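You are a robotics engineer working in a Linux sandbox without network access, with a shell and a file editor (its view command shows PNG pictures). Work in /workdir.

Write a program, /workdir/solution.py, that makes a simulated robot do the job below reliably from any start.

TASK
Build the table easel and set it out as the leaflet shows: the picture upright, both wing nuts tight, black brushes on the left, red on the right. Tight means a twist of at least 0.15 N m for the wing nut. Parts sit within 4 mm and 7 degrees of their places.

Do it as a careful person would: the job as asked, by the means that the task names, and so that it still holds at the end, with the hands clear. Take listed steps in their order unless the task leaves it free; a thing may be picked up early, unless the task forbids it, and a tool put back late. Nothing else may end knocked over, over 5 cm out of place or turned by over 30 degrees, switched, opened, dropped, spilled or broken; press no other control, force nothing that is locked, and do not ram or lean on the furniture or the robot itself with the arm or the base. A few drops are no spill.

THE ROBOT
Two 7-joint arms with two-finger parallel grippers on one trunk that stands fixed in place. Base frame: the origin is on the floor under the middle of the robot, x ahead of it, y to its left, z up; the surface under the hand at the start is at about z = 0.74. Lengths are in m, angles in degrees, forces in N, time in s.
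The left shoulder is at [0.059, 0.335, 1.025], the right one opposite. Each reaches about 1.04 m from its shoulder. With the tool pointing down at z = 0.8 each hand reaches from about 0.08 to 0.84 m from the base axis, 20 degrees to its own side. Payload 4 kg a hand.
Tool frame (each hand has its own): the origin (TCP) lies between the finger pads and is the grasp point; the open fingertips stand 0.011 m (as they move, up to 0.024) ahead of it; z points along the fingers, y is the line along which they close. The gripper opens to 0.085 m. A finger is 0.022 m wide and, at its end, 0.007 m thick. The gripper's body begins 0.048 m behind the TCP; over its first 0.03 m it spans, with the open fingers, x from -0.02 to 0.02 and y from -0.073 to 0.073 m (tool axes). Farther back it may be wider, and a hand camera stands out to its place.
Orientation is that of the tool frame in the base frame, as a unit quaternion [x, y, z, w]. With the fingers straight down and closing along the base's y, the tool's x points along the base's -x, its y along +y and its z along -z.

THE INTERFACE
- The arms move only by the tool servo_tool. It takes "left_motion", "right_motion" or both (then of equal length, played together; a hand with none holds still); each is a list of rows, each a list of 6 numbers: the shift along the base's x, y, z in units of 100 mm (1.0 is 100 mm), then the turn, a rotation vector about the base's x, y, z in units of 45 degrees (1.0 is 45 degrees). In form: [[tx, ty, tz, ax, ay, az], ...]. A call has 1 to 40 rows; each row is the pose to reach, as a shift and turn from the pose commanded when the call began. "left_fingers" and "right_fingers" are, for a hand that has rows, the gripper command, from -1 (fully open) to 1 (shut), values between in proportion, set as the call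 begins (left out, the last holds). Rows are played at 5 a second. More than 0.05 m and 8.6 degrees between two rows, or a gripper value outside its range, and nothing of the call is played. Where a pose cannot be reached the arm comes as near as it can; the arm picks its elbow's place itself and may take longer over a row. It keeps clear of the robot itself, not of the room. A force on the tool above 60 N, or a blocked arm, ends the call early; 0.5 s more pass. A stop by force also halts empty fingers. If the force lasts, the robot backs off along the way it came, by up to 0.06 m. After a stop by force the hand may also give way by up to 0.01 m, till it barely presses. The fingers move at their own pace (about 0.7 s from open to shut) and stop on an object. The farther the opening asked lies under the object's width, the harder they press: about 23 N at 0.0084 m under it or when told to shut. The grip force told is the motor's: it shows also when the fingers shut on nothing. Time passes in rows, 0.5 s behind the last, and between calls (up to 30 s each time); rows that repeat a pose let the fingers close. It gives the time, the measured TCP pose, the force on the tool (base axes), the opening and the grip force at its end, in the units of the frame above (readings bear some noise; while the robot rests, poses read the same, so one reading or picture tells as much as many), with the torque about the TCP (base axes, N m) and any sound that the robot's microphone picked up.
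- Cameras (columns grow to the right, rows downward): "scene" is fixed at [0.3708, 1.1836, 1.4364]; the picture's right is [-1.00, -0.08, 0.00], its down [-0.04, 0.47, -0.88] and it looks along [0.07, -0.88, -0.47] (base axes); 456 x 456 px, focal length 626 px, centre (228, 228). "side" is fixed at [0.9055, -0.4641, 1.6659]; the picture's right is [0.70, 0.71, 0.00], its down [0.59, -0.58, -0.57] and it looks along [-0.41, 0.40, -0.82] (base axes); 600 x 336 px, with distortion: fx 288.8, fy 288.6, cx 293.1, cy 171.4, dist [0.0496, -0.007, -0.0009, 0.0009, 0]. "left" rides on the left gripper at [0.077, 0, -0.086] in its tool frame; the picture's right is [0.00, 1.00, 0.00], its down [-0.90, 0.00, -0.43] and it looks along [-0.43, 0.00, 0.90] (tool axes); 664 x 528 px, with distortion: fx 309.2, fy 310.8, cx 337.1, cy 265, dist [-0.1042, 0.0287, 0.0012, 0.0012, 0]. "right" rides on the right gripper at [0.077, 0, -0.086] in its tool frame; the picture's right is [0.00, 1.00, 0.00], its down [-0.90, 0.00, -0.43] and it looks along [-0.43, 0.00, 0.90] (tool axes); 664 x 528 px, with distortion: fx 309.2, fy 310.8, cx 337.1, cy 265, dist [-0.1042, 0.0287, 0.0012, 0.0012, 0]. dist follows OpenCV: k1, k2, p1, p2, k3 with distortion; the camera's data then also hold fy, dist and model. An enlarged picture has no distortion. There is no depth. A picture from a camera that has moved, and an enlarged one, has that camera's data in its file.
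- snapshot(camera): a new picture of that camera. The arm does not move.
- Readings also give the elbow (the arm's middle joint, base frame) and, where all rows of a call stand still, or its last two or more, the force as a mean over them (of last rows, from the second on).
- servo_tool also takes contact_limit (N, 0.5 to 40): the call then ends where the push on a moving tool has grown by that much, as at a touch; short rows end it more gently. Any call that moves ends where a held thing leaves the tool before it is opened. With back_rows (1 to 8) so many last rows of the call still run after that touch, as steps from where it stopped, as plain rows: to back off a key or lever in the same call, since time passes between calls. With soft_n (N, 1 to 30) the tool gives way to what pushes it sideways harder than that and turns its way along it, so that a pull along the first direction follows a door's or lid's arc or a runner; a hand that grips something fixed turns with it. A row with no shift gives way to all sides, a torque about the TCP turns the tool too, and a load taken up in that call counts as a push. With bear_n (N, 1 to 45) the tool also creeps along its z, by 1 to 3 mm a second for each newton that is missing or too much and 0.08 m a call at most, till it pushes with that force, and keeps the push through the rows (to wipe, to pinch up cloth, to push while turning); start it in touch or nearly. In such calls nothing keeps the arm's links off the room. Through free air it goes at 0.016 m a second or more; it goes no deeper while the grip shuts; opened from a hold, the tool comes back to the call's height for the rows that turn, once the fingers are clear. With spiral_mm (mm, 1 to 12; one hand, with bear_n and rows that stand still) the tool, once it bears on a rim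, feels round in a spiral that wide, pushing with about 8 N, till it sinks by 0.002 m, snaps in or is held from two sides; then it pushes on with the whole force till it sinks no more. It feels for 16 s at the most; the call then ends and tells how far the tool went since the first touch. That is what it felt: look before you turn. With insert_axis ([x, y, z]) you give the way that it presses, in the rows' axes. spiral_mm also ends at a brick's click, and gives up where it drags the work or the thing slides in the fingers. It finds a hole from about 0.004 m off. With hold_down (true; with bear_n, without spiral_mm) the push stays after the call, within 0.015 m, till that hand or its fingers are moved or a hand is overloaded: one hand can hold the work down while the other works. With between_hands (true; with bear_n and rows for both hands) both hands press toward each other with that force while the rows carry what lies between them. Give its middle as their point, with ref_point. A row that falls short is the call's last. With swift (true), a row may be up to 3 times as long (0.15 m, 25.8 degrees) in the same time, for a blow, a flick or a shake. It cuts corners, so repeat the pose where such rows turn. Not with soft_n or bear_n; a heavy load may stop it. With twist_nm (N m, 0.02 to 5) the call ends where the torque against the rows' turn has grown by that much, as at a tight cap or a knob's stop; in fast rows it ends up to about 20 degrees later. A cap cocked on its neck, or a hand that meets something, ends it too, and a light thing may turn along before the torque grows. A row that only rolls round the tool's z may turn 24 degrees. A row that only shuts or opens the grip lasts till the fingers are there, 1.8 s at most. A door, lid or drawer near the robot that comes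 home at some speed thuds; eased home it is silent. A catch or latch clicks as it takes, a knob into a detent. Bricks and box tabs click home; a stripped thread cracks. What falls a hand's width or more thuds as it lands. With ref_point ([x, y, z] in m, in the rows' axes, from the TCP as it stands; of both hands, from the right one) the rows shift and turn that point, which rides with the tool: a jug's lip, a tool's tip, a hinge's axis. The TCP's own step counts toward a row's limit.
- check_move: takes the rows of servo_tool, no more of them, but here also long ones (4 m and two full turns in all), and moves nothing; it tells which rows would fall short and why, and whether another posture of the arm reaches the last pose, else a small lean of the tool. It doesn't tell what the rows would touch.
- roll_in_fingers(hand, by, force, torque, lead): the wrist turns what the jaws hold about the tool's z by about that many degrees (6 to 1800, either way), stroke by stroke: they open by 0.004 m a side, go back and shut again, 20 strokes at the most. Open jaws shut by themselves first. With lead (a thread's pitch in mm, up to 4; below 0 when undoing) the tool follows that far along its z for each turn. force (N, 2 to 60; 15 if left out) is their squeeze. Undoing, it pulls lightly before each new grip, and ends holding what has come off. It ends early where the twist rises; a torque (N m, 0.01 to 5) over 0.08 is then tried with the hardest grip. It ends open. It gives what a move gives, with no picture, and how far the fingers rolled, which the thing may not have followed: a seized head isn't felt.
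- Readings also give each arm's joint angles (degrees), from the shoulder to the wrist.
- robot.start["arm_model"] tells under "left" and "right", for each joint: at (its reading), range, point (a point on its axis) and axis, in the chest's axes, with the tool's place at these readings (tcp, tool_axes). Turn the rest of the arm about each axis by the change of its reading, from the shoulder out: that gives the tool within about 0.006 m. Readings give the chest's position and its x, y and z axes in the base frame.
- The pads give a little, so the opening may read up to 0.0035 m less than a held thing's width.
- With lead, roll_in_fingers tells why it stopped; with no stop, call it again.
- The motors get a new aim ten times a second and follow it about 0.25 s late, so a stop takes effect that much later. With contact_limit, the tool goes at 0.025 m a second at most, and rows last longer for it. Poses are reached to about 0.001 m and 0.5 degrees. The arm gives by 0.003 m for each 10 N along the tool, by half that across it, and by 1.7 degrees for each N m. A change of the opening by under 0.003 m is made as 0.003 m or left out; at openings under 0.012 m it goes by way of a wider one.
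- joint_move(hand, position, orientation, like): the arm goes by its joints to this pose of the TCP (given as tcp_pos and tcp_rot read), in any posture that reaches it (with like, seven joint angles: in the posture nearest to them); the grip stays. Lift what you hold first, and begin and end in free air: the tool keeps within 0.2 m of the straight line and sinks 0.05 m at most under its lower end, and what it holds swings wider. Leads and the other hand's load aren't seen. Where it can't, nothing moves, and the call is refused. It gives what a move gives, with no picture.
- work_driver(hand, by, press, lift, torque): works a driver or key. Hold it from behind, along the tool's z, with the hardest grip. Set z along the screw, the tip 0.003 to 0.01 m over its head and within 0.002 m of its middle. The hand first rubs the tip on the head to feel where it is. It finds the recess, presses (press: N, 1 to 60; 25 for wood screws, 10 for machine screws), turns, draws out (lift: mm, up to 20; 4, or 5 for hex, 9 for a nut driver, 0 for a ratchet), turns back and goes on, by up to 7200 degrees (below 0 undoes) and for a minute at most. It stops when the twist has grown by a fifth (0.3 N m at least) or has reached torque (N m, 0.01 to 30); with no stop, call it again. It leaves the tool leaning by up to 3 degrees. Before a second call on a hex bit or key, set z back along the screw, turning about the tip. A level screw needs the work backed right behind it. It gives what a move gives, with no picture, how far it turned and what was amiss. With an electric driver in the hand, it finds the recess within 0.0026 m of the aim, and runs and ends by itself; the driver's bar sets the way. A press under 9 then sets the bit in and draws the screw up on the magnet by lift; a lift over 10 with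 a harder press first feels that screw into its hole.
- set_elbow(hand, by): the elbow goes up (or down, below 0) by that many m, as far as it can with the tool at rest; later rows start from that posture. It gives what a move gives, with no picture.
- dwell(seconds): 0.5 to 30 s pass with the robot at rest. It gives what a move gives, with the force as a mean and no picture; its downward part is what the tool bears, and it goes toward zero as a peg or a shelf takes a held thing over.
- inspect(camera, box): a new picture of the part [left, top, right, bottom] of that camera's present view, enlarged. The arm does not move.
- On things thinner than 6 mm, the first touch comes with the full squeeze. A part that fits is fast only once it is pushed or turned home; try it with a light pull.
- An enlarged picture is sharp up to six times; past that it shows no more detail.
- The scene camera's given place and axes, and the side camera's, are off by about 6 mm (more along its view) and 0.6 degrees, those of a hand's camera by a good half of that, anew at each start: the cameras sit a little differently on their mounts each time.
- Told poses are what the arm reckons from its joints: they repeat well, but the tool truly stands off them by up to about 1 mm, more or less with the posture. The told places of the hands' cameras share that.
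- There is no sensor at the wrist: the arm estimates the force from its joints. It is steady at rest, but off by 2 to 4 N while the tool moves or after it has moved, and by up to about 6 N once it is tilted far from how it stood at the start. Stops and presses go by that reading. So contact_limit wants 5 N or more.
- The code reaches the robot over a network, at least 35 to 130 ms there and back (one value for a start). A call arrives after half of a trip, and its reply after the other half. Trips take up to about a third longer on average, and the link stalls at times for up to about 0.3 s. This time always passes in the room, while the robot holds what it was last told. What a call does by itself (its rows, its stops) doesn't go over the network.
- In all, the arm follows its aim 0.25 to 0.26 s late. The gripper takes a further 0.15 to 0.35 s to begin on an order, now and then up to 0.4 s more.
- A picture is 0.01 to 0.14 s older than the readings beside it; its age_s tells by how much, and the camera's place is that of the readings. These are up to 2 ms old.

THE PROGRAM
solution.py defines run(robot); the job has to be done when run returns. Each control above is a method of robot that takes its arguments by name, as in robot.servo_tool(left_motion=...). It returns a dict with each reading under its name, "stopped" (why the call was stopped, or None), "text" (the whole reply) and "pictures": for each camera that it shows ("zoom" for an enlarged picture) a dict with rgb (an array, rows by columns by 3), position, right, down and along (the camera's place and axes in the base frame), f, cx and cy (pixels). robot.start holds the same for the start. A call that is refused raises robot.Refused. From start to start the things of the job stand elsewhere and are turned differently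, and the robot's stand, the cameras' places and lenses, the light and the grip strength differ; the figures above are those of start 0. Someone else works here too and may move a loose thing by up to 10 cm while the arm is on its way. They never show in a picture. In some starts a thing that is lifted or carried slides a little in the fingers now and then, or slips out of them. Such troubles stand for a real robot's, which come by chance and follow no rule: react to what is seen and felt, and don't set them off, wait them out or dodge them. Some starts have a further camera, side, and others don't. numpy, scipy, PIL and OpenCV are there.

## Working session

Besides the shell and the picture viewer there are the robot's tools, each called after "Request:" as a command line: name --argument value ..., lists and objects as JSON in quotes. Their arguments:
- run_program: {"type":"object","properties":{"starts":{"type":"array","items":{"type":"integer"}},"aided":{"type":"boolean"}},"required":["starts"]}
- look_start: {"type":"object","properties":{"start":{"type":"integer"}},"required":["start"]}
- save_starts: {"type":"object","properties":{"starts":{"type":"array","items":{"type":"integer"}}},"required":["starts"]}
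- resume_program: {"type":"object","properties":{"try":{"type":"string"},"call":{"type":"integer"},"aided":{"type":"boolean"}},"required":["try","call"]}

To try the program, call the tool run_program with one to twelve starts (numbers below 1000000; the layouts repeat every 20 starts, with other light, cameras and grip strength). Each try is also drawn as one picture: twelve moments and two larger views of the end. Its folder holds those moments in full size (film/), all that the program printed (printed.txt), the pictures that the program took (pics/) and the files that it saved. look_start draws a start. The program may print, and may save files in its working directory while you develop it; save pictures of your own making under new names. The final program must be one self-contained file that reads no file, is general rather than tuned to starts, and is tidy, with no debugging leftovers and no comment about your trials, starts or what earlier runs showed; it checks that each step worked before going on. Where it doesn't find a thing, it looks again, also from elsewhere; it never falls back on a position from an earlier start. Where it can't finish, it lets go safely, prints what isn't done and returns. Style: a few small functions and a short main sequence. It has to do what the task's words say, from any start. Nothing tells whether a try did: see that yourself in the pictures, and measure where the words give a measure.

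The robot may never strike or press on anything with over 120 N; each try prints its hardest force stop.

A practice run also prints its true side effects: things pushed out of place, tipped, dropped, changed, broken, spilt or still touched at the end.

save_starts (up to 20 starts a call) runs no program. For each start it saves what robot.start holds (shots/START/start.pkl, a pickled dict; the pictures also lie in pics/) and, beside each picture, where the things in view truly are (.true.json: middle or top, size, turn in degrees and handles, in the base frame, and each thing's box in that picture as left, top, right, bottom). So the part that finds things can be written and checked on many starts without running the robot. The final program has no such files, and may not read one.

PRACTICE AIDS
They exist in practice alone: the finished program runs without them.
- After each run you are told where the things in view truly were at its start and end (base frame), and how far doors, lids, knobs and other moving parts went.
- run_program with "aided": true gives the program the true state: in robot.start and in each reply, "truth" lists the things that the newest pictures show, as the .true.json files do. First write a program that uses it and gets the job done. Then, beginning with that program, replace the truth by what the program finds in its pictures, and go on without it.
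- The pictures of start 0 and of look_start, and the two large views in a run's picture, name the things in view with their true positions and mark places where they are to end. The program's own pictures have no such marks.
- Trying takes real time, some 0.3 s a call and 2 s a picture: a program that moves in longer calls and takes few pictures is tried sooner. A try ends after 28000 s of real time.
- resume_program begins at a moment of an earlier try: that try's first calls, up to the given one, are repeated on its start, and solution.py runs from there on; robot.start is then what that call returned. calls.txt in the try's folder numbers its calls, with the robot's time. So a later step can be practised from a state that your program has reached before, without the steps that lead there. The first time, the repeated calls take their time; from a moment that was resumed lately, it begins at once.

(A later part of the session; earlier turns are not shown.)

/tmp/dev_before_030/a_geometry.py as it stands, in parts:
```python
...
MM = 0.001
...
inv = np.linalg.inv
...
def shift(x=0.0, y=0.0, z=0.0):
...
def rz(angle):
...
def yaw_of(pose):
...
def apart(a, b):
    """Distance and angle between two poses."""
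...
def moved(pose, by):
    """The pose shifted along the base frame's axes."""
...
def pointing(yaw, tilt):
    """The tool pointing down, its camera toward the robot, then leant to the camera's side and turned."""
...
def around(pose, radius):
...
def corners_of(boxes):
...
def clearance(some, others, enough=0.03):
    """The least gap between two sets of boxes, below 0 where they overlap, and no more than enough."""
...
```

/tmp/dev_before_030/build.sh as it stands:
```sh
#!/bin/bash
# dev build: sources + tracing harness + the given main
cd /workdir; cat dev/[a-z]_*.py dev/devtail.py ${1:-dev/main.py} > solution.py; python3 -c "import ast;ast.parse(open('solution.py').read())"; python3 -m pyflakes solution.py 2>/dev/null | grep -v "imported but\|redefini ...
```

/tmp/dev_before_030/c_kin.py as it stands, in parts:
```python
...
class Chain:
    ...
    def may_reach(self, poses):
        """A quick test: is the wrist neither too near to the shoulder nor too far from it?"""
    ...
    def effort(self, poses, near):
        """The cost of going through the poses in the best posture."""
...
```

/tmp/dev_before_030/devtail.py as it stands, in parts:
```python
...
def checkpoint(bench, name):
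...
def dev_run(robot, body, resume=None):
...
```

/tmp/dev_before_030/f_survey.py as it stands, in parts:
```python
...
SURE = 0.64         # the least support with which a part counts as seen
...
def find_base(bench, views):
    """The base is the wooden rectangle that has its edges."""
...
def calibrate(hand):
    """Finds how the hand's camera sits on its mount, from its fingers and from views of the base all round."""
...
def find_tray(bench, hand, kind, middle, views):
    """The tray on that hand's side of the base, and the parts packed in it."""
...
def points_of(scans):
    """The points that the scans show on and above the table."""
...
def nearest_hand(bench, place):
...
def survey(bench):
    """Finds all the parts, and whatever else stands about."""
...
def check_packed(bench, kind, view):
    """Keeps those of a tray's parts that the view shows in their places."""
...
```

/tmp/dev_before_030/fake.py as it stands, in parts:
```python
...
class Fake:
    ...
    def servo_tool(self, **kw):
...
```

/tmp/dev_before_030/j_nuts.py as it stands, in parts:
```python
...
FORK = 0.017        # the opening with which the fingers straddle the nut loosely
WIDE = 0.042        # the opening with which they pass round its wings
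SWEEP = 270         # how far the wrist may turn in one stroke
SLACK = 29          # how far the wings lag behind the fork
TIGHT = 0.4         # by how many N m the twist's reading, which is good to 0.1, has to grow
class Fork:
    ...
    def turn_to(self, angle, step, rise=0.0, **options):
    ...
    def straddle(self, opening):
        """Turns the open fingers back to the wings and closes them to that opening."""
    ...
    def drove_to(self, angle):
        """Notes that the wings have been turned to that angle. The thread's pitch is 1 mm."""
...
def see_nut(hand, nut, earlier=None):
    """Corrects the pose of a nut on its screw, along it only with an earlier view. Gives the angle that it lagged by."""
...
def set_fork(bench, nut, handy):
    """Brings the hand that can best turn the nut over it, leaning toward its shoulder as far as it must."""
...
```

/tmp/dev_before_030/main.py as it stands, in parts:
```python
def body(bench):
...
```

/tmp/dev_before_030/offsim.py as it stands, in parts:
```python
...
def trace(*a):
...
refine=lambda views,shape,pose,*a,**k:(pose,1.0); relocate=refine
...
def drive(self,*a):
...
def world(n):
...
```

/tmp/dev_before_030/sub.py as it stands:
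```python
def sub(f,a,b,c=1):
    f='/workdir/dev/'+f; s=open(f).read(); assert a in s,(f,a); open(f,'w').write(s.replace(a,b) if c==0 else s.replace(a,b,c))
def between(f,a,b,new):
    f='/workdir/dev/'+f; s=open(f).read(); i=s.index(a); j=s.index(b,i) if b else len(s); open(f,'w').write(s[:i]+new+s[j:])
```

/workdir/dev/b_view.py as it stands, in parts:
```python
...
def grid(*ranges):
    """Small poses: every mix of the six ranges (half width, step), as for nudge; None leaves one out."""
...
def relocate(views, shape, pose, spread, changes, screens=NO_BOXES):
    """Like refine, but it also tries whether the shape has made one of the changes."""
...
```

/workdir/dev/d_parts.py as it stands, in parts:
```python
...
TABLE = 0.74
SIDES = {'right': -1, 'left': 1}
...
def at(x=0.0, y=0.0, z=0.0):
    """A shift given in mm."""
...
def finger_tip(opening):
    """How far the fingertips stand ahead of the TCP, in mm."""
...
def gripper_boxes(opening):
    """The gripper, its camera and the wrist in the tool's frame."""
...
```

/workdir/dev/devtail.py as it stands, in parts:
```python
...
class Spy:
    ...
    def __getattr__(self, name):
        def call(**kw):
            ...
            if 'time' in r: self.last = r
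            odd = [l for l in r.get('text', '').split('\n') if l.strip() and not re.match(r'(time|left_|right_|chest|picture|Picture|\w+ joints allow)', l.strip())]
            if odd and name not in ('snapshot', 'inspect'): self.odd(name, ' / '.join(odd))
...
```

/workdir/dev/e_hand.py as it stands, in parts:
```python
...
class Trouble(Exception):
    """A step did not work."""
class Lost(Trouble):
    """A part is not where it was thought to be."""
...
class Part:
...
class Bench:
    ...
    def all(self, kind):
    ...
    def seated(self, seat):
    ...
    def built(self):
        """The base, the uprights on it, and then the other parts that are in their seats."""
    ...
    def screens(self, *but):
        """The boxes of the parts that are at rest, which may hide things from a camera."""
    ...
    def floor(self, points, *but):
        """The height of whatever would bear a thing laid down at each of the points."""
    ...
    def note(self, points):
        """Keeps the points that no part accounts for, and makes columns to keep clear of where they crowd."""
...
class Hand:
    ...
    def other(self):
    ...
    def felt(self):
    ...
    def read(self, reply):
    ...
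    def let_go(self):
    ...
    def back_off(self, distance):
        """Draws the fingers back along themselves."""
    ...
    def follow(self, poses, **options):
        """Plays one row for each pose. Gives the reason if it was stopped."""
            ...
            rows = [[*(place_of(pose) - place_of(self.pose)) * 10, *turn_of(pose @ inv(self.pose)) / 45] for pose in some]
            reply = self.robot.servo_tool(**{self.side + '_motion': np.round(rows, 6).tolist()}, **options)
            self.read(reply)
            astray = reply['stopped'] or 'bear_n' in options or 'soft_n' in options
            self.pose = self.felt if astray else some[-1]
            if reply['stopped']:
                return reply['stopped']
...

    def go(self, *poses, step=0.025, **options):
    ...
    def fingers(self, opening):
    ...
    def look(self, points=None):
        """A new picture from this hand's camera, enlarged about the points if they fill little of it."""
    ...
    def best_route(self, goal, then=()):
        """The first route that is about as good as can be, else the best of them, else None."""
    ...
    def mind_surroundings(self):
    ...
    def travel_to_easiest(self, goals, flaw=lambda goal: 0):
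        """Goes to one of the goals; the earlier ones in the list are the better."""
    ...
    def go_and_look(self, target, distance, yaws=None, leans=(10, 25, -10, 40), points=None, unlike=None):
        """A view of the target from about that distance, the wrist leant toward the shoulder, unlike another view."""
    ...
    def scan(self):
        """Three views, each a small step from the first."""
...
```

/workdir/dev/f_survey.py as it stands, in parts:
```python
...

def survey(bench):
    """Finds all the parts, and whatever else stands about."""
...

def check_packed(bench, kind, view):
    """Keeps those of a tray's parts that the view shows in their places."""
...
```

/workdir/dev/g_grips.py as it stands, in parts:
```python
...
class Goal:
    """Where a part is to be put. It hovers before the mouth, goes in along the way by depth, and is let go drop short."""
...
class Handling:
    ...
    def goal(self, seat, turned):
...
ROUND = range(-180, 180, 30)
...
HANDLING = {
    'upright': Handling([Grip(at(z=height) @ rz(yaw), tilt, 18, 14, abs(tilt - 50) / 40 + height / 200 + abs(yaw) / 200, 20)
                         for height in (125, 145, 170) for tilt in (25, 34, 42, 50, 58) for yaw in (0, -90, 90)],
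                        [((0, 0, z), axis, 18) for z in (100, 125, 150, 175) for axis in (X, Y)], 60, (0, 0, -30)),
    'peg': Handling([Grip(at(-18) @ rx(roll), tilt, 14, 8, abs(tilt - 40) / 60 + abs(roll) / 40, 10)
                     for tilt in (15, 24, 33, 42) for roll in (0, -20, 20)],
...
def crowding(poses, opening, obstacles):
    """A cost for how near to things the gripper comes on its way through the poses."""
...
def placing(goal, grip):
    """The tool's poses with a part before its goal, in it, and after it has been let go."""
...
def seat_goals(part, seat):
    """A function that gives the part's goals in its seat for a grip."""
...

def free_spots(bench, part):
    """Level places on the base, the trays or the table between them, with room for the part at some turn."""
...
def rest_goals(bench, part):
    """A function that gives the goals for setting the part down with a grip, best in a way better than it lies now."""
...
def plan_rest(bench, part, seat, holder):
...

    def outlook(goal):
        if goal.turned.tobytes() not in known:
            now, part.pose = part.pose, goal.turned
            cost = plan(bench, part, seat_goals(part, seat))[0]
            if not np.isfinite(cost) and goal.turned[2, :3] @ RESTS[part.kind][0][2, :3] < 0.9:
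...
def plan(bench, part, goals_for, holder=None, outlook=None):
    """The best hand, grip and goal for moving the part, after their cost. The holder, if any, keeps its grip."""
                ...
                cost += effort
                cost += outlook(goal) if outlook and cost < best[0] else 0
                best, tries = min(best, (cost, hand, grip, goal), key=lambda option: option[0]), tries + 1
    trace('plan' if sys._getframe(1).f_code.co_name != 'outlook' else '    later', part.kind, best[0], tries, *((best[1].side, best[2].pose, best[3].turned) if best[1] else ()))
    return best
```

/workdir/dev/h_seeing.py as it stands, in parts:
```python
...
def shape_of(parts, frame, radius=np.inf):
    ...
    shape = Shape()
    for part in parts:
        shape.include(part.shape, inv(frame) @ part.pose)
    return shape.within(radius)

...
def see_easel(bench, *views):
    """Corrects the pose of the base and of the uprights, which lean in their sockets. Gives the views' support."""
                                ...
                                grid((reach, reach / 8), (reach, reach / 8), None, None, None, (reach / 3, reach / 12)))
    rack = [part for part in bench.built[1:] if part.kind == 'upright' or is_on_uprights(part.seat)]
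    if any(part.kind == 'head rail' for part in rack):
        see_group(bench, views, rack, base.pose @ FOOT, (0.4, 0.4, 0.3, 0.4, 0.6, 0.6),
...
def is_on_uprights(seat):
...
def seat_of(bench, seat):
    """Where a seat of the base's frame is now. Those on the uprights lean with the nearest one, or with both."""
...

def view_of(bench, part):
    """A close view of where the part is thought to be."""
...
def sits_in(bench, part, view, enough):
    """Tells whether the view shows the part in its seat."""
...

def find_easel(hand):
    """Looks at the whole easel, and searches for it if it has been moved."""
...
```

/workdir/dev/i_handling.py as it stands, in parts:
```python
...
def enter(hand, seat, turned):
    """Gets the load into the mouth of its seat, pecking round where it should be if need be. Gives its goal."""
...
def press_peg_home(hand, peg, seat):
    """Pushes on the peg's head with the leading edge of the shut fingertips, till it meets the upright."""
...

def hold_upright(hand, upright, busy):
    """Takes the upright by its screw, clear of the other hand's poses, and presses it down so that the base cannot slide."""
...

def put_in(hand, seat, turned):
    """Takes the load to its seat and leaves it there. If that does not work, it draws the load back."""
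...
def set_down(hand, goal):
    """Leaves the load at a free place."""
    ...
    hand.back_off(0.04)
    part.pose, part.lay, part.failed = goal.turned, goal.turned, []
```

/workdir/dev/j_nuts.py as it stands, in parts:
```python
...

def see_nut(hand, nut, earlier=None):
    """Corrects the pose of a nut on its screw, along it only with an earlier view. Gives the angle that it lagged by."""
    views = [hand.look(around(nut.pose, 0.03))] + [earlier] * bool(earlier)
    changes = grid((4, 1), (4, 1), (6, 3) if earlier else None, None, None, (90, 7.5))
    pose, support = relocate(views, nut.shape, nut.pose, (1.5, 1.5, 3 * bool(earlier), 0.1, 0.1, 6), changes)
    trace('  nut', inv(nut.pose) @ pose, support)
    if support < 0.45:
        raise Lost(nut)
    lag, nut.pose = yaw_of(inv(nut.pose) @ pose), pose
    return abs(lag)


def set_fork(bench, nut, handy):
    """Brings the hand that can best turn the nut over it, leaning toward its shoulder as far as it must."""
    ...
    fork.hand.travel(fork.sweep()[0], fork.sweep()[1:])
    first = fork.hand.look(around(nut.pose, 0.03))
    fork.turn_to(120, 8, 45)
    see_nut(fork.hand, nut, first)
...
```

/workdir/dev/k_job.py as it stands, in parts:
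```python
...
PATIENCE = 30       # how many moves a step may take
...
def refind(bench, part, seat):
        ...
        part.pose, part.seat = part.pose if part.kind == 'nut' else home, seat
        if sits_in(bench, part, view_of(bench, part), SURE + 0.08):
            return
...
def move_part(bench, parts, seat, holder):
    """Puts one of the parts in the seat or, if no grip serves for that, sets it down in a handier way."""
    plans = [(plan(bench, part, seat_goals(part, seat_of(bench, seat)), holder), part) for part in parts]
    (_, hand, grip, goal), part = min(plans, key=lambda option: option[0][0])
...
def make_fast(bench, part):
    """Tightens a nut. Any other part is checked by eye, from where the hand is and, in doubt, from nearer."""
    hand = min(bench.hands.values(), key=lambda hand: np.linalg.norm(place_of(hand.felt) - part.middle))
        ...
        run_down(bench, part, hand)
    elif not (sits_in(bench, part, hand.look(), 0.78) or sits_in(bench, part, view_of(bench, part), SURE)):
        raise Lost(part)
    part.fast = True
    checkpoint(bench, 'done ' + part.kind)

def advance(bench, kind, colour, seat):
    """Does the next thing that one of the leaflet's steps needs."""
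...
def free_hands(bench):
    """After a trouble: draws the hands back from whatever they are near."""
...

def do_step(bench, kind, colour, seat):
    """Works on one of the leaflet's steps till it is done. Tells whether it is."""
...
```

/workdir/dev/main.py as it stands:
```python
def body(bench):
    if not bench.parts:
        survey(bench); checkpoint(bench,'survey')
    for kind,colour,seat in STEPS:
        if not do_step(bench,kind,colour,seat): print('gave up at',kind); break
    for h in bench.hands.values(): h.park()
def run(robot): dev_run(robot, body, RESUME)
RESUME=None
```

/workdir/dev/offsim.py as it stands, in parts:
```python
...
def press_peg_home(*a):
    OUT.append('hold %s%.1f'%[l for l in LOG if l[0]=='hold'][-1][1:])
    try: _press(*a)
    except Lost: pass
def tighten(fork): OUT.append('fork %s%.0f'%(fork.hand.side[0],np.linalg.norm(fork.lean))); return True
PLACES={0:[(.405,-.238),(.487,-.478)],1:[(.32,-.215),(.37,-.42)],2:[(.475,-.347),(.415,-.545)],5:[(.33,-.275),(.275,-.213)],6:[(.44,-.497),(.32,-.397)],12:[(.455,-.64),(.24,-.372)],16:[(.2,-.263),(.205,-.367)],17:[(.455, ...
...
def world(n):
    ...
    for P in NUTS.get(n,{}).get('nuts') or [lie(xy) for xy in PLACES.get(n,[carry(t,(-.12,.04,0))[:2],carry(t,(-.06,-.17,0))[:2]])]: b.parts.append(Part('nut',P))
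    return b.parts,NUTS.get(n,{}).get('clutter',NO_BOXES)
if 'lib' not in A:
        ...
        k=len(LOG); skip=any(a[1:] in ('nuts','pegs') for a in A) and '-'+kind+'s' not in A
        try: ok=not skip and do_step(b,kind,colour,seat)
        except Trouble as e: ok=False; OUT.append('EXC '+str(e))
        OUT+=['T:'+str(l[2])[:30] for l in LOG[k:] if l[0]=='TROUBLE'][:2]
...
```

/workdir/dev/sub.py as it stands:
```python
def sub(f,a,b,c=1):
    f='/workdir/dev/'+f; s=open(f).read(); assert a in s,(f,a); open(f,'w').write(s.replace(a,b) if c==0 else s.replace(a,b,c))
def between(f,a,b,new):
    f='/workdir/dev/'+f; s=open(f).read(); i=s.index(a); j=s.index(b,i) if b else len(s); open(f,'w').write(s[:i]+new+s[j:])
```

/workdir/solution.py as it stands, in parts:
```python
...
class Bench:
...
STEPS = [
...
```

```bash
cd /workdir; cat > /tmp/e2.py <<'EOF'
exec(open('/workdir/dev/sub.py').read())
between('h_seeing.py', 'def view_of(', 'def find_easel(', '''def view_of(bench, part, unlike=None):
    """A close view of where the part is thought to be."""
    hand, corners = nearest_hand(bench, part.middle), corners_of(part.boxes)
    return hand.go_and_look(part.middle, 0.27 + np.ptp(corners, axis=0).max() / 2, unlike=unlike,
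                            points=np.r_[corners, around(shift(*part.middle), 0.07)])


def is_near(pose, other):
    distance, angle = apart(pose, other)
    return distance < 3.2 * MM and angle < 4


def plainly_sits(bench, part, view):
    """Tells whether one view leaves no doubt that the part is in its seat."""
    see_easel(bench, view)
    pose, support = refine([view], part.shape, part.pose, np.full(6, 1.5), screens=bench.screens(part))
    trace('seated', part.kind, inv(part.pose) @ pose, support)
    return support > 0.78 and is_near(pose, part.pose)


def is_at_seat(bench, part):
    """Looks from two sides whether the part is at its seat. One that stands askew and can be lifted counts as loose again."""
    views = [view_of(bench, part)]
    views.append(view_of(bench, part, views[0]))
    see_easel(bench, *views)
    changes = grid(None, None, (4, 2), None, None, (90, 7.5)) if part.kind == 'nut' else grid((10, 2), (10, 2), (6, 3))
    pose, support = relocate(views, part.shape, part.pose, np.full(6, 2.5), changes, bench.screens(part))
    trace('seated2', part.kind, inv(part.pose) @ pose, support)
    if support > SURE and part.kind in ('picture', 'palette', 'pot') and not is_near(pose, part.pose):
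        part.pose, part.lay, part.seat = pose, pose, None
    elif support > SURE and part.kind == 'nut':
        part.pose = pose
    return support > SURE


''')
sub('k_job.py', "if sits_in(bench, part, view_of(bench, part), SURE + 0.08):", "if is_at_seat(bench, part):")
sub('k_job.py', "sits_in(bench, part, hand.look(), 0.78) or sits_in(bench, part, view_of(bench, part), SURE)", "plainly_sits(bench, part, hand.look()) or is_at_seat(bench, part)")
sub('k_job.py', "    part.fast = True\n", "    part.fast = part.seat is not None\n")
sub('k_job.py', "Any other part is checked by eye, from where the hand is and, in doubt, from nearer.", "Any other part is checked by eye, from where the hand is and, in doubt, from two sides.")

# ---- nuts
between('j_nuts.py', 'def see_nut(', 'def set_fork(', '''def see_nut(hand, nut, earlier=None):
    """Corrects the pose of a nut on its screw, along it only with an earlier view. Gives the angle that it lagged by."""
    views = [hand.look(around(nut.pose, 0.03))] + [earlier] * bool(earlier)
    changes = grid((4, 1), (4, 1), (6, 3) if earlier else None, None, None, (90, 7.5))
    pose, support = relocate(views, nut.shape, nut.pose, (1.5, 1.5, 3 * bool(earlier), 0.1, 0.1, 6), changes)
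    trace('  nut', inv(nut.pose) @ pose, support)
    if support < 0.45:
        raise Lost(nut) if earlier else Trouble('the nut is not where it should be')
    lag, nut.pose = yaw_of(inv(nut.pose) @ pose), pose
    return abs(lag)


''')
sub('j_nuts.py', '''    first = fork.hand.look(around(nut.pose, 0.03))
''', '''    see_easel(bench, fork.hand.look())
    first = fork.hand.look(around(nut.pose, 0.03))
''')
between('j_nuts.py', 'def tighten(', None, '''def stroke(fork):
    """Spins the nut with the fingers loosely astride it. Tells whether it stopped following them."""
    hand = fork.hand
    fork.straddle(FORK)
    width, prised = hand.opening, False
    for angle in np.linspace(fork.wings, SWEEP, int((SWEEP - fork.wings) / 30) + 2)[1:]:
        fork.turn_to(angle, 16)
        prised = hand.opening > width + 1.5 * MM
        if prised:
            break
    trace('stroke', prised and 'prised', fork.angle - fork.wings, width * 1000, hand.opening * 1000)
    fork.drove_to(fork.angle - SLACK)
    hand.fingers(WIDE)
    return see_nut(hand, fork.nut) > 25 or prised


def tighten(fork):
    """Shuts the fingers on the nut and turns till the twist is high or prises them open. Tells whether it did."""
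    hand = fork.hand
    fork.straddle(0)
    calm, width, twists, tight = hand.torque, hand.opening, [0.0], False
    for angle in np.arange(5, 86, 5):
        hand.follow([fork.pose(fork.wings + angle)])
        twists.append((calm - hand.torque) @ hand.felt[:3, 2])
        trace('    twist', angle, twists[-1], hand.opening * 1000, hand.force)
        tight = 12 * MM < width < 20 * MM and (min(twists[-2:]) > TIGHT or twists[-1] > 1.6 * TIGHT or hand.opening > width + 3 * MM)
        if tight or (angle > 50 and max(twists[-2:]) < 0.2):
            break
    trace('tighten', tight, fork.angle - fork.wings, np.array(twists[-3:]), width * 1000, hand.opening * 1000)
    fork.drove_to(fork.angle - SLACK * tight)
    hand.fingers(WIDE)
    return tight


def run_down(bench, nut, handy):
    """Spins a nut that has caught its thread down its screw, stroke by stroke, and tightens it."""
    fork = set_fork(bench, nut, handy)
    for _ in range(24):
        if stroke(fork) and tighten(fork):
            return fork.hand.back_off(0.04)
    raise Trouble('the nut did not get tight')
''')

between('i_handling.py', 'def hold_upright(', 'def put_in(', '''def ways_to_hold(hand, busy):
    """How the hand can take an upright by its screw, clear of the other's poses: cost, upright and grip, the best first."""
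    others, options = np.concatenate([pose @ gripper_boxes(0.025) for pose in busy]), []
    hand.mind_surroundings()
    for upright in hand.bench.all('upright'):
        things = hand.bench.things(upright)
        for yaw, tilt in itertools.product(ROUND, (-55, -40, -25, -8, 8, 25, 40, 55)):
            grip = at(z=205) @ rz(yaw) @ pointing(0, tilt) @ at(-8 * np.sign(tilt), 0, -finger_tip(0.006))
            poses = [upright.pose @ at(z=55) @ grip, upright.pose @ grip]
            gap = min(clearance(pose @ gripper_boxes(0.024), others, 0.05) for pose in poses)
            if gap > 0.02 and hand.chain.may_reach(poses):
                options.append((crowding(poses, 0.024, things) + (0.05 - gap) * 40 + abs(tilt) / 30, upright, grip, poses))
    options = [(cost + hand.chain.effort(poses, hand.joints), upright, grip)
               for cost, upright, grip, poses in sorted(options, key=lambda option: option[0])[:100]]
    return sorted([option for option in options if np.isfinite(option[0])], key=lambda option: option[0])


def hold_upright(hand, busy):
    """Takes an upright by its screw and presses it down, so that the base cannot slide. Gives the upright."""
    hand.fingers(0.024)
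    for cost, upright, grip in ways_to_hold(hand, busy)[:6]:
        route = hand.best_route(upright.pose @ at(z=55) @ grip, [upright.pose @ grip])
        if route:
            break
    else:
        trace('hold', hand.side, np.inf)
        raise Trouble('there is no room to hold the easel')
    trace('hold', hand.side, cost, upright.seat[1, 3], grip)
    hand.drive(*route)
    see_easel(hand.bench, hand.look())
    hand.go(upright.pose @ at(z=30) @ grip, upright.pose @ at(z=4) @ grip, step=0.008)
    hand.fingers(0)
    hand.follow([hand.pose] * 8, bear_n=34, hold_down=True, insert_axis=(-upright.pose[:3, 2]).tolist())
    trace('holding', hand.opening * 1000, hand.force, inv(upright.pose) @ hand.felt @ inv(grip))
    return upright


def seat_peg(hand, seat, turned):
    """Sets the peg into its hole and presses it home, while the other hand holds the easel."""
    peg, helper = hand.load, hand.other
    upright = hold_upright(helper, placing(HANDLING['peg'].goal(seat_of(hand.bench, seat), turned), hand.grip))
    try:
        enter(hand, seat, turned)
        hand.let_go()
        press_peg_home(hand, peg, seat)
    finally:
        helper.go(helper.felt)
        helper.fingers(0.024)
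        helper.go(moved(helper.pose, 0.055 * upright.pose[:3, 2]), step=0.01)


''')
s=open('/workdir/dev/offsim.py').read()
s=s.replace("[l for l in LOG if l[0]=='hold'][-1][1:])","[l for l in LOG if l[0]=='hold'][-1][1:3]+'%+.0f'%([l for l in LOG if l[0]=='hold'][-1][3]*100))")
open('/workdir/dev/offsim.py','w').write(s)
EOF
python3 /tmp/e2.py; dev/build.sh; cat dev/fake.py | head -40; (timeout 570 python3 dev/offsim.py -pegs 0 3 4 5 6 7 11 > /tmp/o1.txt 2>&1 & timeout 570 python3 dev/offsim.py -pegs 12 13 15 16 19 2 9 > /tmp/o2.txt 2>&1; wait); cat /tmp/o1.txt /tmp/o2.txt | cut -c1-250
```

```text
# offline stand-in for the robot: kinematics only
class Fake:
    class Refused(Exception): pass
    def __init__(self, n):
        self.start = pickle.load(open(f'/workdir/shots/{n}/start.pkl', 'rb')); self.now = {k: v for k, v in self.start.items() if k != 'pictures'}
        self.ch = {s: Chain(self.start, s) for s in SIDES}; self.q = {s: np.array(self.start[s + '_joint angles'], float) for s in SIDES}
        self.cmd = {s: self.ch[s].forward(self.q[s])[0][0] for s in SIDES}; self.t = 0; self.n = 0; self.bench = None; self.swing = 0; self.watch = None; self.width = {}
        for s in SIDES: self.put(s); self.start.update(self.now)
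    def put(self, s):
        T = self.ch[s].forward(self.q[s])[0][0]
        self.now.update({s + '_tcp_pos': place_of(T), s + '_tcp_rot': Rotation.from_matrix(T[:3, :3]).as_quat(), s + '_joint angles': self.q[s].copy()})
        if self.watch: self.watch(s, T)
    def reply(self, stop=None, **k): self.n += 1; return dict(self.now, stopped=stop, time=self.t, text='', **k)
    def servo_tool(self, **kw):
        for s in SIDES:
            rows = kw.get(s + '_motion')
            if rows is None: continue
            assert 1 <= len(rows) <= 40
            if s + '_fingers' in kw:
                o = (1 - kw[s + '_fingers']) / 2 * FULL_OPENING; self.now[s + '_opening'] = max(o, self.width.pop(s, 0)); self.t += .8
            c0 = last = self.cmd[s]
            for r in np.array(rows):
                T = shift(*place_of(c0) + r[:3] / 10) @ turn(r[3:] * 45) @ shift(*-place_of(c0)) @ c0
                d, a = apart(last, T); roll = abs(turn_of(inv(last) @ T)[2]) > .999 * a
                assert d < .0501 and a < (24.01 if roll else 8.61), (d, a)
                q, ok = self.ch[s].solve(T, self.q[s][None]); self.q[s] = q[0]; last = T; self.put(s); self.t += .2
                if not ok[0] or (abs(q[0]) > (175, 126, 175, 145, 175, 117, 175)).any(): print('   !! short', s, q[0])
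            self.cmd[s] = last
        self.t += .6
        return self.reply()
    def joint_move(self, hand, position, orientation, like):
        q0 = self.q[hand]; d = abs(np.array(like) - q0).max(); self.t += 1 + d / 17; self.swing += 1 + d / 17
        for q in np.linspace(q0, like, int(d / 4) + 2)[1:]: self.q[hand] = q; self.put(hand)
        self.cmd[hand] = self.ch[hand].forward(self.q[hand])[0][0]
        return self.reply()
    def pic(self, s):
        C = self.ch[s].forward(self.q[s])[0][0] @ CAMERA
        return dict(self.start['pictures'][s], rgb=np.zeros((528, 664, 3), np.uint8), position=place_of(C), right=C[:3, 0], down=C[:3, 1], along=C[:3, 2])
    def snapshot(self, camera): return self.reply(pictures={camera: self.pic(camera)})
    def inspect(self, camera, box): return self.reply(pictures={'zoom': self.pic(camera)})
0 cpu 6 sim 149 swing 0 calls 117 peg r2.3 hold left2.5+6 peg r2.0 hold left1.4+6
3 cpu 23 sim 236 swing 13 calls 183 peg r6.1 peg r5.7 hold left2.5-6 T:there is no room to hold the e T:there is no room to hold the e peg l6.7 peg l4.8 hold right2.4+6 T:there is no room to hold the e T:there is no room to hold the e
4 cpu 7 sim 151 swing 0 calls 117 peg r4.3 hold left2.4+6 peg r4.4 hold left1.9+6
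5 cpu 24 sim 210 swing 19 calls 158 peg r5.1 hold left4.7+6 peg r4.2 peg r4.9 hold left1.1+6 T:there is no room to hold the e T:there is no room to hold the e
6 cpu 15 sim 202 swing 18 calls 153 peg r4.8 hold left4.8+6 peg r3.8 peg r4.8 hold left1.6+6 T:there is no room to hold the e T:there is no room to hold the e
7 cpu 18 sim 219 swing 30 calls 161 peg r3.6 hold left2.9-6 peg r4.1 peg l6.4 hold right1.7-6 T:there is no room to hold the e T:there is no room to hold the e
11 cpu 13 sim 200 swing 16 calls 155 peg r5.2 hold left2.7-6 peg r4.9 peg r4.8 hold left1.5+6 T:there is no room to hold the e T:there is no room to hold the e
12 cpu 19 sim 197 swing 6 calls 151 peg l8.8 hold right0.8-6 peg l8.1 peg l5.4 hold right1.1+6 T:there is no room to hold the e T:there is no room to hold the e
13 cpu 19 sim 236 swing 42 calls 166 peg l7.6 hold right0.9-6 peg l7.0 peg l5.1 hold right1.5-6 T:there is no room to hold the e T:there is no room to hold the e
15 cpu 17 sim 195 swing 0 calls 152 peg l7.7 hold right0.8-6 peg l7.1 peg l4.4 hold right1.5-6 T:there is no room to hold the e T:there is no room to hold the e
16 cpu 16 sim 198 swing 4 calls 155 peg l7.8 hold right0.8-6 peg l7.3 peg l4.4 hold right1.6-6 T:there is no room to hold the e T:there is no room to hold the e
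19 cpu 18 sim 193 swing 0 calls 152 peg l7.6 hold right1.0-6 peg l7.0 peg l4.4 hold right1.6-6 T:there is no room to hold the e T:there is no room to hold the e
2 cpu 7 sim 163 swing 12 calls 124 peg r3.3 hold left3.2+6 peg r2.0 hold left2.1+6
9 cpu 6 sim 167 swing 19 calls 123 peg r2.6 hold left2.6+6 peg r1.7 hold left1.6+6
```

```bash
cd /workdir; grep -n "def ways_to_hold" solution.py; cat > /tmp/dh.py <<'EOF'
import sys; N=[int(a) for a in sys.argv[1:]]; sys.argv=['x','lib','-pegs']
exec(open('/workdir/dev/offsim.py').read())
_w=ways_to_hold
def ways_to_hold(hand,busy):
    r=_w(hand,busy)
    o=hand.other
    print(' busy',o.side,fmt(inv(hand.bench.base.pose)@busy[1]),'z',busy[1][:3,2],'cam',busy[1][:3,0],'q',o.joints,'n',len(r))
    if not r:
        others=np.concatenate([pose @ gripper_boxes(0.025) for pose in busy]); a=b=c=d=0
        for up in hand.bench.all('upright'):
            for yaw, tilt in itertools.product(ROUND, (-55, -40, -25, -8, 8, 25, 40, 55)):
                grip = at(z=205) @ rz(yaw) @ pointing(0, tilt) @ at(-8 * np.sign(tilt), 0, -finger_tip(0.006))
                poses = [up.pose @ at(z=55) @ grip, up.pose @ grip]
                gap = min(clearance(pose @ gripper_boxes(0.024), others, 0.05) for pose in poses)
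                if gap>0.02:
                    a+=1
                    if hand.chain.may_reach(poses):
                        b+=1; hand.mind_surroundings(); c+=np.isfinite(hand.chain.effort(poses,hand.joints))
                        hand.chain.avoid=o.chain.column; d+=np.isfinite(hand.chain.effort(poses,hand.joints))
        print('   clear',a,'reach',b,'with arm',c,'without',d); raise SystemExit
    return r
for n in N:
    R=Fake(n); b=Bench(R); b.parts,b.clutter=world(n); OUT=[]; print(n,fmt(b.base.pose))
    for h in b.hands.values(): h.park()
    try:
        for kind,colour,seat in STEPS[:4]:
            if kind=='peg': do_step(b,kind,colour,seat)
            else:
                p=[p for p in b.all(kind) if p.seat is None][0]; p.pose=seat_of(b,seat); p.seat=seat; p.fast=True
    except SystemExit: pass
EOF
timeout 560 python3 /tmp/dh.py 3 5 7 12 15 2>&1 | cut -c1-220
```

```text
2009:def ways_to_hold(hand, busy):
3 <477.0 -24.0 740.0|0.0 0.0 1.0>
 busy right <33.0 53.7 97.6|6.9 173.4 29.8> z [ 0.08  0.33 -0.94] cam [-1.    0.07 -0.05] q [ -0.59  52.09 -58.86  98.74  50.7   40.35 100.2 ] n 0
   clear 4 reach 0 with arm 0 without 0
5 <461.0 -4.0 740.0|0.0 0.0 -1.0>
 busy right <32.8 52.3 97.0|8.6 171.9 37.2> z [ 0.09  0.41 -0.91] cam [-0.99  0.13 -0.05] q [ -1.85  53.47 -61.77 103.08  58.75  35.16  88.73] n 7
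 busy right <32.9 -53.7 97.6|-6.9 173.4 -29.8> z [ 0.07 -0.33 -0.94] cam [-1.   -0.07 -0.05] q [ 18.57  53.57 -50.04  85.31  52.39  80.53 102.58] n 0
   clear 4 reach 0 with arm 0 without 0
7 <487.0 -46.0 740.0|0.0 0.0 3.0>
 busy right <32.9 66.3 97.6|-6.9 173.4 -29.8> z [ 0.1  -0.33 -0.94] cam [-0.99 -0.14 -0.05] q [ 29.41  58.12 -44.08  68.79  50.31  84.81 111.1 ] n 8
 busy right <32.9 -53.7 97.6|-6.9 173.4 -29.8> z [ 0.1  -0.33 -0.94] cam [-0.99 -0.14 -0.05] q [ 15.38  49.65 -43.53  88.43  50.61  74.19 112.54] n 0
   clear 4 reach 0 with arm 0 without 0
12 <382.0 -93.0 740.0|0.0 0.0 -4.0>
 busy left <33.0 66.3 97.6|-6.9 173.4 -29.8> z [ 0.06 -0.34 -0.94] cam [-1.   -0.02 -0.05] q [  9.06  38.65 -44.82 112.65  35.63  24.98 105.55] n 64
 busy left <33.0 -53.7 97.6|-6.9 173.4 -29.8> z [ 0.06 -0.34 -0.94] cam [-1.   -0.02 -0.05] q [ 26.37  44.83 -40.92  96.94  36.86  32.21  96.83] n 0
   clear 4 reach 2 with arm 0 without 0
15 <397.0 -35.0 740.0|0.0 0.0 -2.0>
 busy left <33.0 66.3 97.6|-6.9 173.4 -29.8> z [ 0.07 -0.33 -0.94] cam [-1.   -0.05 -0.05] q [ -1.97  37.71 -48.63 117.46  37.09  23.93 108.58] n 64
 busy left <33.0 -53.7 97.6|-6.9 173.4 -29.8> z [ 0.07 -0.33 -0.94] cam [-1.   -0.05 -0.05] q [ 17.61  42.39 -43.29 103.85  38.28  29.34  97.77] n 0
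   clear 4 reach 2 with arm 0 without 0
```

```bash
cd /workdir; cat > /tmp/e3.py <<'EOF'
exec(open('/workdir/dev/sub.py').read())
s=open('/workdir/dev/i_handling.py').read()
i=s.index('def ways_to_hold('); j=s.index('def hold_upright(')
open('/workdir/dev/i_handling.py','w').write(s[:i]+s[j:])
sub('i_handling.py', '''    hand.fingers(0.024)
    for cost, upright, grip in ways_to_hold(hand, busy)[:6]:''', '''    hand.fingers(0.024)
    hand.mind_surroundings()
    for cost, upright, grip in ways_to_hold(hand, busy, 100)[:6]:''')
sub('g_grips.py', 'def free_spots(', '''def ways_to_hold(hand, busy, tries):
    """How the hand can take an upright by its screw, clear of the other's poses: cost, upright and grip, the best first."""
    others, options = np.concatenate([pose @ gripper_boxes(0.025) for pose in busy]), []
    for upright in hand.bench.all('upright'):
        things = hand.bench.things(upright)
        for yaw, tilt in itertools.product(ROUND, (-55, -40, -25, -8, 8, 25, 40, 55)):
            grip = at(z=205) @ rz(yaw) @ pointing(0, tilt) @ at(-8 * np.sign(tilt), 0, -finger_tip(0.006))
            poses = [upright.pose @ at(z=55) @ grip, upright.pose @ grip]
            gap = hand.chain.may_reach(poses) and min(clearance(pose @ gripper_boxes(0.024), others, 0.05) for pose in poses)
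            if gap > 0.02:
                options.append((crowding(poses, 0.024, things) + (0.05 - gap) * 40 + abs(tilt) / 30, upright, grip, poses))
    options = [(cost + hand.chain.effort(poses, hand.joints), upright, grip)
               for cost, upright, grip, poses in sorted(options, key=lambda option: option[0])[:tries]]
    return sorted([option for option in options if np.isfinite(option[0])], key=lambda option: option[0])


def plan_seat(bench, part, seat, holder=None):
    """Like plan, for putting the part in the seat. A peg has to leave the other hand room to hold the easel."""
    def holding(hand, grip, goal):
        ways = ways_to_hold(hand.other, placing(goal, grip), 12)
        return ways[0][0] / 2 + 1 / len(ways) if ways else np.inf
    return plan(bench, part, seat_goals(part, seat), holder, holding if part.kind == 'peg' else None)


def free_spots(''')
sub('g_grips.py', "    def outlook(goal):", "    def outlook(hand, grip, goal):")
sub('g_grips.py', "cost = plan(bench, part, seat_goals(part, seat))[0]", "cost = plan_seat(bench, part, seat)[0]")
sub('g_grips.py', "cost += outlook(goal) if", "cost += outlook(hand, grip, goal) if")
sub('g_grips.py', "sys._getframe(1).f_code.co_name != 'outlook'", "'outlook' not in (sys._getframe(1).f_code.co_name, sys._getframe(2).f_code.co_name)")
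sub('k_job.py', "plan(bench, part, seat_goals(part, seat_of(bench, seat)), holder)", "plan_seat(bench, part, seat_of(bench, seat), holder)")
EOF
python3 /tmp/e3.py; dev/build.sh; (timeout 570 python3 dev/offsim.py -pegs 0 3 4 5 6 7 11 1 8 10 > /tmp/o1.txt 2>&1 & timeout 570 python3 dev/offsim.py -pegs 12 13 15 16 19 2 9 14 17 18 > /tmp/o2.txt 2>&1; wait); cat /tmp/o1.txt /tmp/o2.txt | cut -c1-200
```

```text
0 cpu 17 sim 149 swing 0 calls 117 peg r3.6 hold left2.5+6 peg r2.6 hold left1.4+6
3 cpu 20 sim 168 swing 17 calls 125 peg r7.3 hold left2.4-6 peg l7.5 hold right1.6-6
4 cpu 12 sim 151 swing 0 calls 117 peg r5.6 hold left2.4+6 peg r5.0 hold left1.9+6
5 cpu 12 sim 163 swing 14 calls 124 peg r6.0 hold left2.3-6 peg r5.4 hold left1.3+6
6 cpu 12 sim 181 swing 34 calls 131 peg r5.8 hold left2.8-6 peg r5.1 hold left1.5+6
7 cpu 12 sim 165 swing 16 calls 125 peg r4.6 hold left2.9-6 peg r4.9 hold left1.5+6
11 cpu 10 sim 164 swing 16 calls 125 peg r6.2 hold left2.7-6 peg r5.6 hold left1.5+6
1 cpu 15 sim 148 swing 0 calls 117 peg r4.3 hold left1.1+6 peg r3.0 hold left1.1+6
8 cpu 17 sim 153 swing 6 calls 120 peg r4.4 hold left1.3+6 peg r3.3 hold left1.3+6
10 cpu 14 sim 150 swing 0 calls 117 peg r3.8 hold left2.6+6 peg r2.8 hold left1.5+6
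12 cpu 15 sim 150 swing 0 calls 117 peg l9.4 hold right0.8-6 peg l8.9 hold right1.0-6
13 cpu 21 sim 151 swing 0 calls 117 peg l8.2 hold right0.9-6 peg l7.9 hold right1.2-6
15 cpu 21 sim 151 swing 0 calls 117 peg l8.3 hold right0.8-6 peg l7.9 hold right1.1-6
16 cpu 13 sim 151 swing 0 calls 117 peg l8.4 hold right0.8-6 peg l8.2 hold right1.2-6
19 cpu 18 sim 150 swing 0 calls 117 peg l8.3 hold right1.0-6 peg l7.8 hold right1.2-6
2 cpu 13 sim 163 swing 12 calls 124 peg r4.7 hold left3.2+6 peg r2.8 hold left2.1+6
9 cpu 14 sim 156 swing 7 calls 120 peg r4.0 hold left1.9+6 peg r2.3 hold left1.6+6
14 cpu 16 sim 154 swing 7 calls 120 peg r4.2 hold left1.0+6 peg r3.2 hold left1.0+6
17 cpu 15 sim 150 swing 0 calls 117 peg r3.3 hold left1.7+6 peg r2.2 hold left1.7+6
18 cpu 10 sim 149 swing 0 calls 117 peg r4.7 hold left2.7+6 peg r3.7 hold left1.6+6
```

```bash
cd /workdir; cat > /tmp/e4.py <<'EOF'
exec(open('/workdir/dev/sub.py').read())
sub('h_seeing.py', '''    for part in parts:
        part.pose = pose @ inv(frame) @ part.pose
    return support''', '''    for part in parts if support > 0.3 else ():
        part.pose = pose @ inv(frame) @ part.pose
    return support''')
sub('h_seeing.py', '''    rack = [part for part in bench.built[1:] if part.kind == 'upright' or is_on_uprights(part.seat)]
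''', '''    rack = [part for part in bench.built[1:] if support > 0.3 and (part.kind == 'upright' or is_on_uprights(part.seat))]
''')
sub('e_hand.py', '''            reply = self.robot.servo_tool(**{self.side + '_motion': np.round(rows, 6).tolist()}, **options)
''', '''            try:
                reply = self.robot.servo_tool(**{self.side + '_motion': np.round(rows, 6).tolist()}, **options)
            except self.robot.Refused as refusal:
                raise Trouble(str(refusal)) from refusal
''')
between('f_survey.py', 'def survey(', 'def check_packed(', '''def survey(bench, aside):
    """Finds all the parts, and whatever else stands about, with the hands that far out to the sides."""
    scans, bench.parts = [], []
    for side, hand in bench.hands.items():
        hand.other.park()
        hand.mount[:] = 0
        for ahead, tilt in ((0.35, 0), (0.57, 12)):
            hand.travel_to_easiest([shift(ahead, aside * SIDES[side], 1.15) @ pointing(yaw, tilt) for yaw in (0, -15, 15)])
            scans.append(hand.scan())
    bench.note(points_of(scans))
    views = [views[0] for views in scans]
    find_base(bench, views)
    for side, kind, middle in (('left', 'wood tray', -35), ('right', 'small tray', -23)):
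        bench.hands[side].other.park()
        views += calibrate(bench.hands[side])
        views.append(find_tray(bench, bench.hands[side], kind, middle, views))
        check_packed(bench, kind, views[-1])
    bench.note(points_of(scans))


def find_kit(bench):
    """Surveys the table, and again from other places if that fails."""
    for aside in (0.24, 0.14, 0.34):
        try:
            return survey(bench, aside)
        except Trouble as trouble:
            trace('SURVEY', trouble)
            failure = trouble
    raise failure


''')
between('k_job.py', 'def do_step(', None, '''def is_done(bench, seat):
    return bool(bench.seated(seat)) and bench.seated(seat).fast


def do_step(bench, kind, colour, seat):
    """Works on one of the leaflet's steps till it is done."""
    failure, shaken = None, False
    for _ in range(PATIENCE):
        if is_done(bench, seat):
            return
        try:
            if shaken:
                shaken = False
                free_hands(bench)
            advance(bench, kind, colour, seat)
        except Trouble as trouble:
            trace('TROUBLE', kind, trouble)
            failure, shaken = trouble, True
            if isinstance(trouble, Lost) and trouble.part in bench.parts:
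                bench.parts.remove(trouble.part)
                bench.lost.append(trouble.part)
            checkpoint(bench, 'trouble')
    raise failure or Trouble(f'the {kind} could not be brought to its seat')


def look_over(bench):
    """Checks once more the parts that merely stand in their seats, and puts back any that has left it."""
    for kind, colour, seat in sorted(STEPS, key=lambda step: step[2][1, 3]):
        if kind in ('picture', 'palette', 'pot', 'brush'):
            bench.seated(seat).fast = False
            do_step(bench, kind, colour, seat)


def stand_clear(hand):
    """Sets down what the hand may still hold, and takes it away from the work."""
    for _ in range(3):
        try:
            free_hands(hand.bench)
            if hand.load:
                goal = plan(hand.bench, hand.load, rest_goals(hand.bench, hand.load), hand)[3]
                set_down(hand, goal or Goal(moved(hand.load.pose, (TABLE - corners_of(hand.load.boxes)[:, 2].min()) * Z)))
            return hand.park()
        except Trouble as trouble:
            print(f'The {hand.side} hand: {trouble}.')


def run(robot):
    bench = Bench(robot)
    try:
        find_kit(bench)
        for step in STEPS:
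            do_step(bench, *step)
        look_over(bench)
    except Trouble as trouble:
        print(f'Stopped: {trouble}. Not done:', ', '.join(kind for kind, _, seat in STEPS if not is_done(bench, seat)))
    for hand in bench.hands.values():
        stand_clear(hand)
''')
sub('i_handling.py', "part.pose, part.lay, part.failed = goal.turned, goal.turned, []", "part.pose = part.lay = goal.pose if goal.turned is None else goal.turned\n    part.failed = []")
open('/workdir/dev/main.py','w').write('''def body(bench):
    try:
        if not bench.parts:
            find_kit(bench); checkpoint(bench,'survey')
        for step in STEPS:
            do_step(bench, *step)
        look_over(bench); print('all done'); trace('ALL DONE')
    except Trouble as trouble:
        print('Stopped:', trouble, [kind for kind, _, seat in STEPS if not is_done(bench, seat)][:1]); trace('STOPPED', trouble)
    for hand in bench.hands.values():
        stand_clear(hand)
def run(robot): dev_run(robot, body, RESUME)
RESUME=None
''')
sub('offsim.py', "ok=not skip and do_step(b,kind,colour,seat)", "ok=not skip and not do_step(b,kind,colour,seat)")
sub('offsim.py', "except Trouble as e: ok=False; OUT.append('EXC '+str(e))", "except Trouble as e: ok=False")
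sub('devtail.py', r"(time|left_|right_|chest|", r"(time|left_|right_|chest|head pan|")
sub('offsim.py', "    return b.parts,NUTS", """    B=b.base.pose
    for k,t in enumerate([t for name in T if 'pot' in name for t in T[name]][:2]): b.parts.append(Part('pot',shift(t[0],t[1],b.floor(np.array([[t[0],t[1],0.]]))[0])))
    return b.parts,NUTS""")
EOF
python3 /tmp/e4.py; dev/build.sh; cat dev/plantest.py | head -30
```

```text
exec(open('dev/tools.py').read())
def truth(n):
    T={}
    for f in glob.glob(f'shots/{n}/pics/*.true.json'):
        for t in json.load(open(f))['things']: T.setdefault(t['name'],set()).add((*t['centre'],t['yaw']+90))
    return {k:sorted(v) for k,v in T.items()}
def make(n):
    S=pickle.load(open(f'shots/{n}/start.pkl','rb')); b=Bench(types.SimpleNamespace(start=S)); T=truth(n)
    P=lambda k,i=0: shift(*T[k][i][:2],.74)@rz(T[k][i][3])
    b.parts.append(Part('base',P('easel base')))
    for kind,k in (('wood tray','easel ledge'),('small tray','four well china palette')):
        b.parts+=[Part(kind,P(k))]+[Part(nm,P(k)@pl) for nm,pl in PACKED[kind]]
    for i in (0,1): b.parts.append(Part('pot',shift(*T['blue water pot'][i][:2],T['blue water pot'][i][2]-.021)))
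    return b
SEATS=[('upright',0,FOOT@at(0,-60)),('upright',1,FOOT@at(0,60)),('peg',0,FOOT@at(-9,60,50)),('peg',1,FOOT@at(-9,-60,50)),('ledge',0,FOOT@at(-7,0,57)),('picture',0,FOOT@at(-15.5,0,73)),('clamp bar',0,FOOT@at(-7,0,178)),('head rail',0,FOOT@at(0,0,205)),('washer',0,FOOT@at(0,60,215)),('washer',1,FOOT@at(0,-60,215)),('palette',0,at(-64.2,0,18.4)),('pot',0,at(-62.2,112.2,18.4)),('pot',1,at(-62.2,-112.2,18.4)),('brush',0,at(72,128.2,18.4)),('brush',2,at(18,128.2,18.4)),('brush',1,at(72,-128.2,18.4)),('brush',3,at(18,-128.2,18.4))]
def desc(T):
    z=T[:3,2]; return 't%.0f>%.0f c%.0f'%(np.degrees(np.arccos(-z[2])),np.degrees(np.arctan2(-z[1],-z[0])),yaw_of(T@ry(180)))
if __name__=='__main__':
  for n in map(int,sys.argv[1:]):
    b=make(n); out=[]; log=[]; trace=lambda *a: log.append(a); t=time.time()
    for kind,i,seat in SEATS:
        p=b.all(kind)[i]; S=b.base.pose@seat
        try:
            h,g,tn=plan(b,p,S); goal=S@tn; poses=stations(p,g,goal); q,c=h.chain.best_posture(poses,h.joints); h.joints=h.chain.track(q,path_through(poses,.1,20))[0][0]
            out.append('%s %s %.1f %s/%s'%(kind[:4],h.side[0],log[-1][2],desc(p.pose@g.pose),desc(goal@g.pose)))
        except Trouble: out.append(kind[:4]+' FAIL'); goal=S
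        p.pose=S
    print(n,'%.0fs'%(time.time()-t),' | '.join(out))
```

```bash
cd /workdir; python3 - <<'EOF'
exec(open('/workdir/dev/sub.py').read())
between('offsim.py', "    B=b.base.pose\n", "    return b.parts,NUTS", "")
EOF
(timeout 575 python3 dev/offsim.py 11 12 2 5 > /tmp/o1.txt 2>&1 & timeout 575 python3 dev/offsim.py 15 17 8 13 > /tmp/o2.txt 2>&1; wait); cat /tmp/o1.txt /tmp/o2.txt | cut -c1-520
```

```text
11 cpu 71 sim 1041 swing 79 calls 703 upr l2.0 upr l1.5 peg r6.1 hold left2.7-6 peg r5.6 hold left1.5+6 led l2.3 pic l0.5 cla l1.1 hea l2.1 was r1.0 was r1.4 nut r6.0 nut r2.2 fork r12 nut r5.5 nut r1.8 fork r4 pal r1.2 pot r1.1 pot r1.1 bru r2.7 bru r3.1 bru r1.2 bru r0.3
12 cpu 101 sim 1094 swing 122 calls 730 upr l1.9 upr l1.6 peg l9.1 hold right0.8-6 peg l8.9 hold right1.0-6 led l3.4 pic l0.5 cla l2.5 hea r3.5 was r1.3 was r1.3 nut r5.7 nut r6.3 fork r0 nut r6.3 nut r1.2 fork r0 pal r1.8 pot r1.4 pot r2.4 bru r2.2 bru r4.9 bru r1.3 bru r0.9
2 cpu 93 sim 983 swing 75 calls 678 upr l2.7 upr l1.5 peg r4.5 hold left3.3+6 peg r2.8 hold left2.2+6 led l4.3 pic l1.4 cla l2.2 hea l2.4 was r1.0 was r1.1 nut r5.8 nut r4.4 fork r24 nut r6.4 nut r3.7 fork r20 pal r0.7 pot r0.9 T:no way to move the pot is with T:no way to move the pot is with pot FAIL bru r2.5 bru r1.8 bru r1.1 bru r0.4
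5 cpu 259 sim 1054 swing 120 calls 705 upr l2.0 upr l2.3 peg r5.9 hold left2.4-6 peg r5.4 hold left1.3+6 led l2.3 pic l0.3 T:no way to move the clamp bar i T:no way to move the clamp bar i clamp bar FAIL hea l2.1 was r1.0 was r1.4 nut r10.0 nut r2.2 fork r12 nut r17.0 nut r7.1 nut r3.2 fork r4 pal r1.4 pot r1.4 pot r0.7 bru r3.0 bru r3.6 bru r1.5 bru r0.8
15 cpu 93 sim 1082 swing 116 calls 722 upr l1.9 upr l1.6 peg l8.1 hold right0.8-6 peg l7.8 hold right1.1-6 led l2.5 pic l0.4 cla l2.2 hea l2.7 was r1.6 was r1.3 nut r11.3 nut r2.2 fork r0 nut r8.4 nut r1.6 fork r0 pal r1.6 pot r1.6 pot r1.4 bru r2.5 bru r5.2 bru r1.4 bru r0.8
17 cpu 183 sim 942 swing 61 calls 649 upr l1.7 upr l1.3 peg r3.2 hold left1.8+6 peg r2.2 hold left1.9+6 led l3.6 pic l0.5 T:no way to move the clamp bar i T:no way to move the clamp bar i clamp bar FAIL hea l1.8 was r1.2 was r1.1 nut r5.6 nut r4.1 fork l20 nut r8.1 nut r2.4 fork r20 pal r0.9 pot r3.9 T:no way to move the pot is with T:no way to move the pot is with pot FAIL bru r2.9 bru r1.9 bru r0.8 bru r0.3
8 cpu 114 sim 1034 swing 87 calls 703 upr l1.7 upr l2.1 peg r4.2 hold left1.3+6 peg r3.3 hold left1.3+6 led l2.8 pic l0.4 cla l0.9 hea l1.3 was r1.3 was r1.3 nut r7.4 nut l4.7 fork l0 nut r9.7 nut r2.6 fork r8 pal r1.9 pot r2.1 pot r1.3 bru l3.2 bru r3.9 bru r1.3 bru r0.6
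13 cpu 80 sim 1064 swing 126 calls 720 upr l2.0 upr l1.5 peg l8.2 hold right0.9-6 peg l7.7 hold right1.2-6 led l3.5 pic l0.4 cla l2.3 hea l3.0 was r1.6 was r1.4 nut r7.8 nut r1.5 fork r4 nut r5.9 nut r1.7 fork r0 pal r1.4 pot r1.4 pot r1.4 bru r2.5 bru r5.1 bru r1.3 bru r0.8
```

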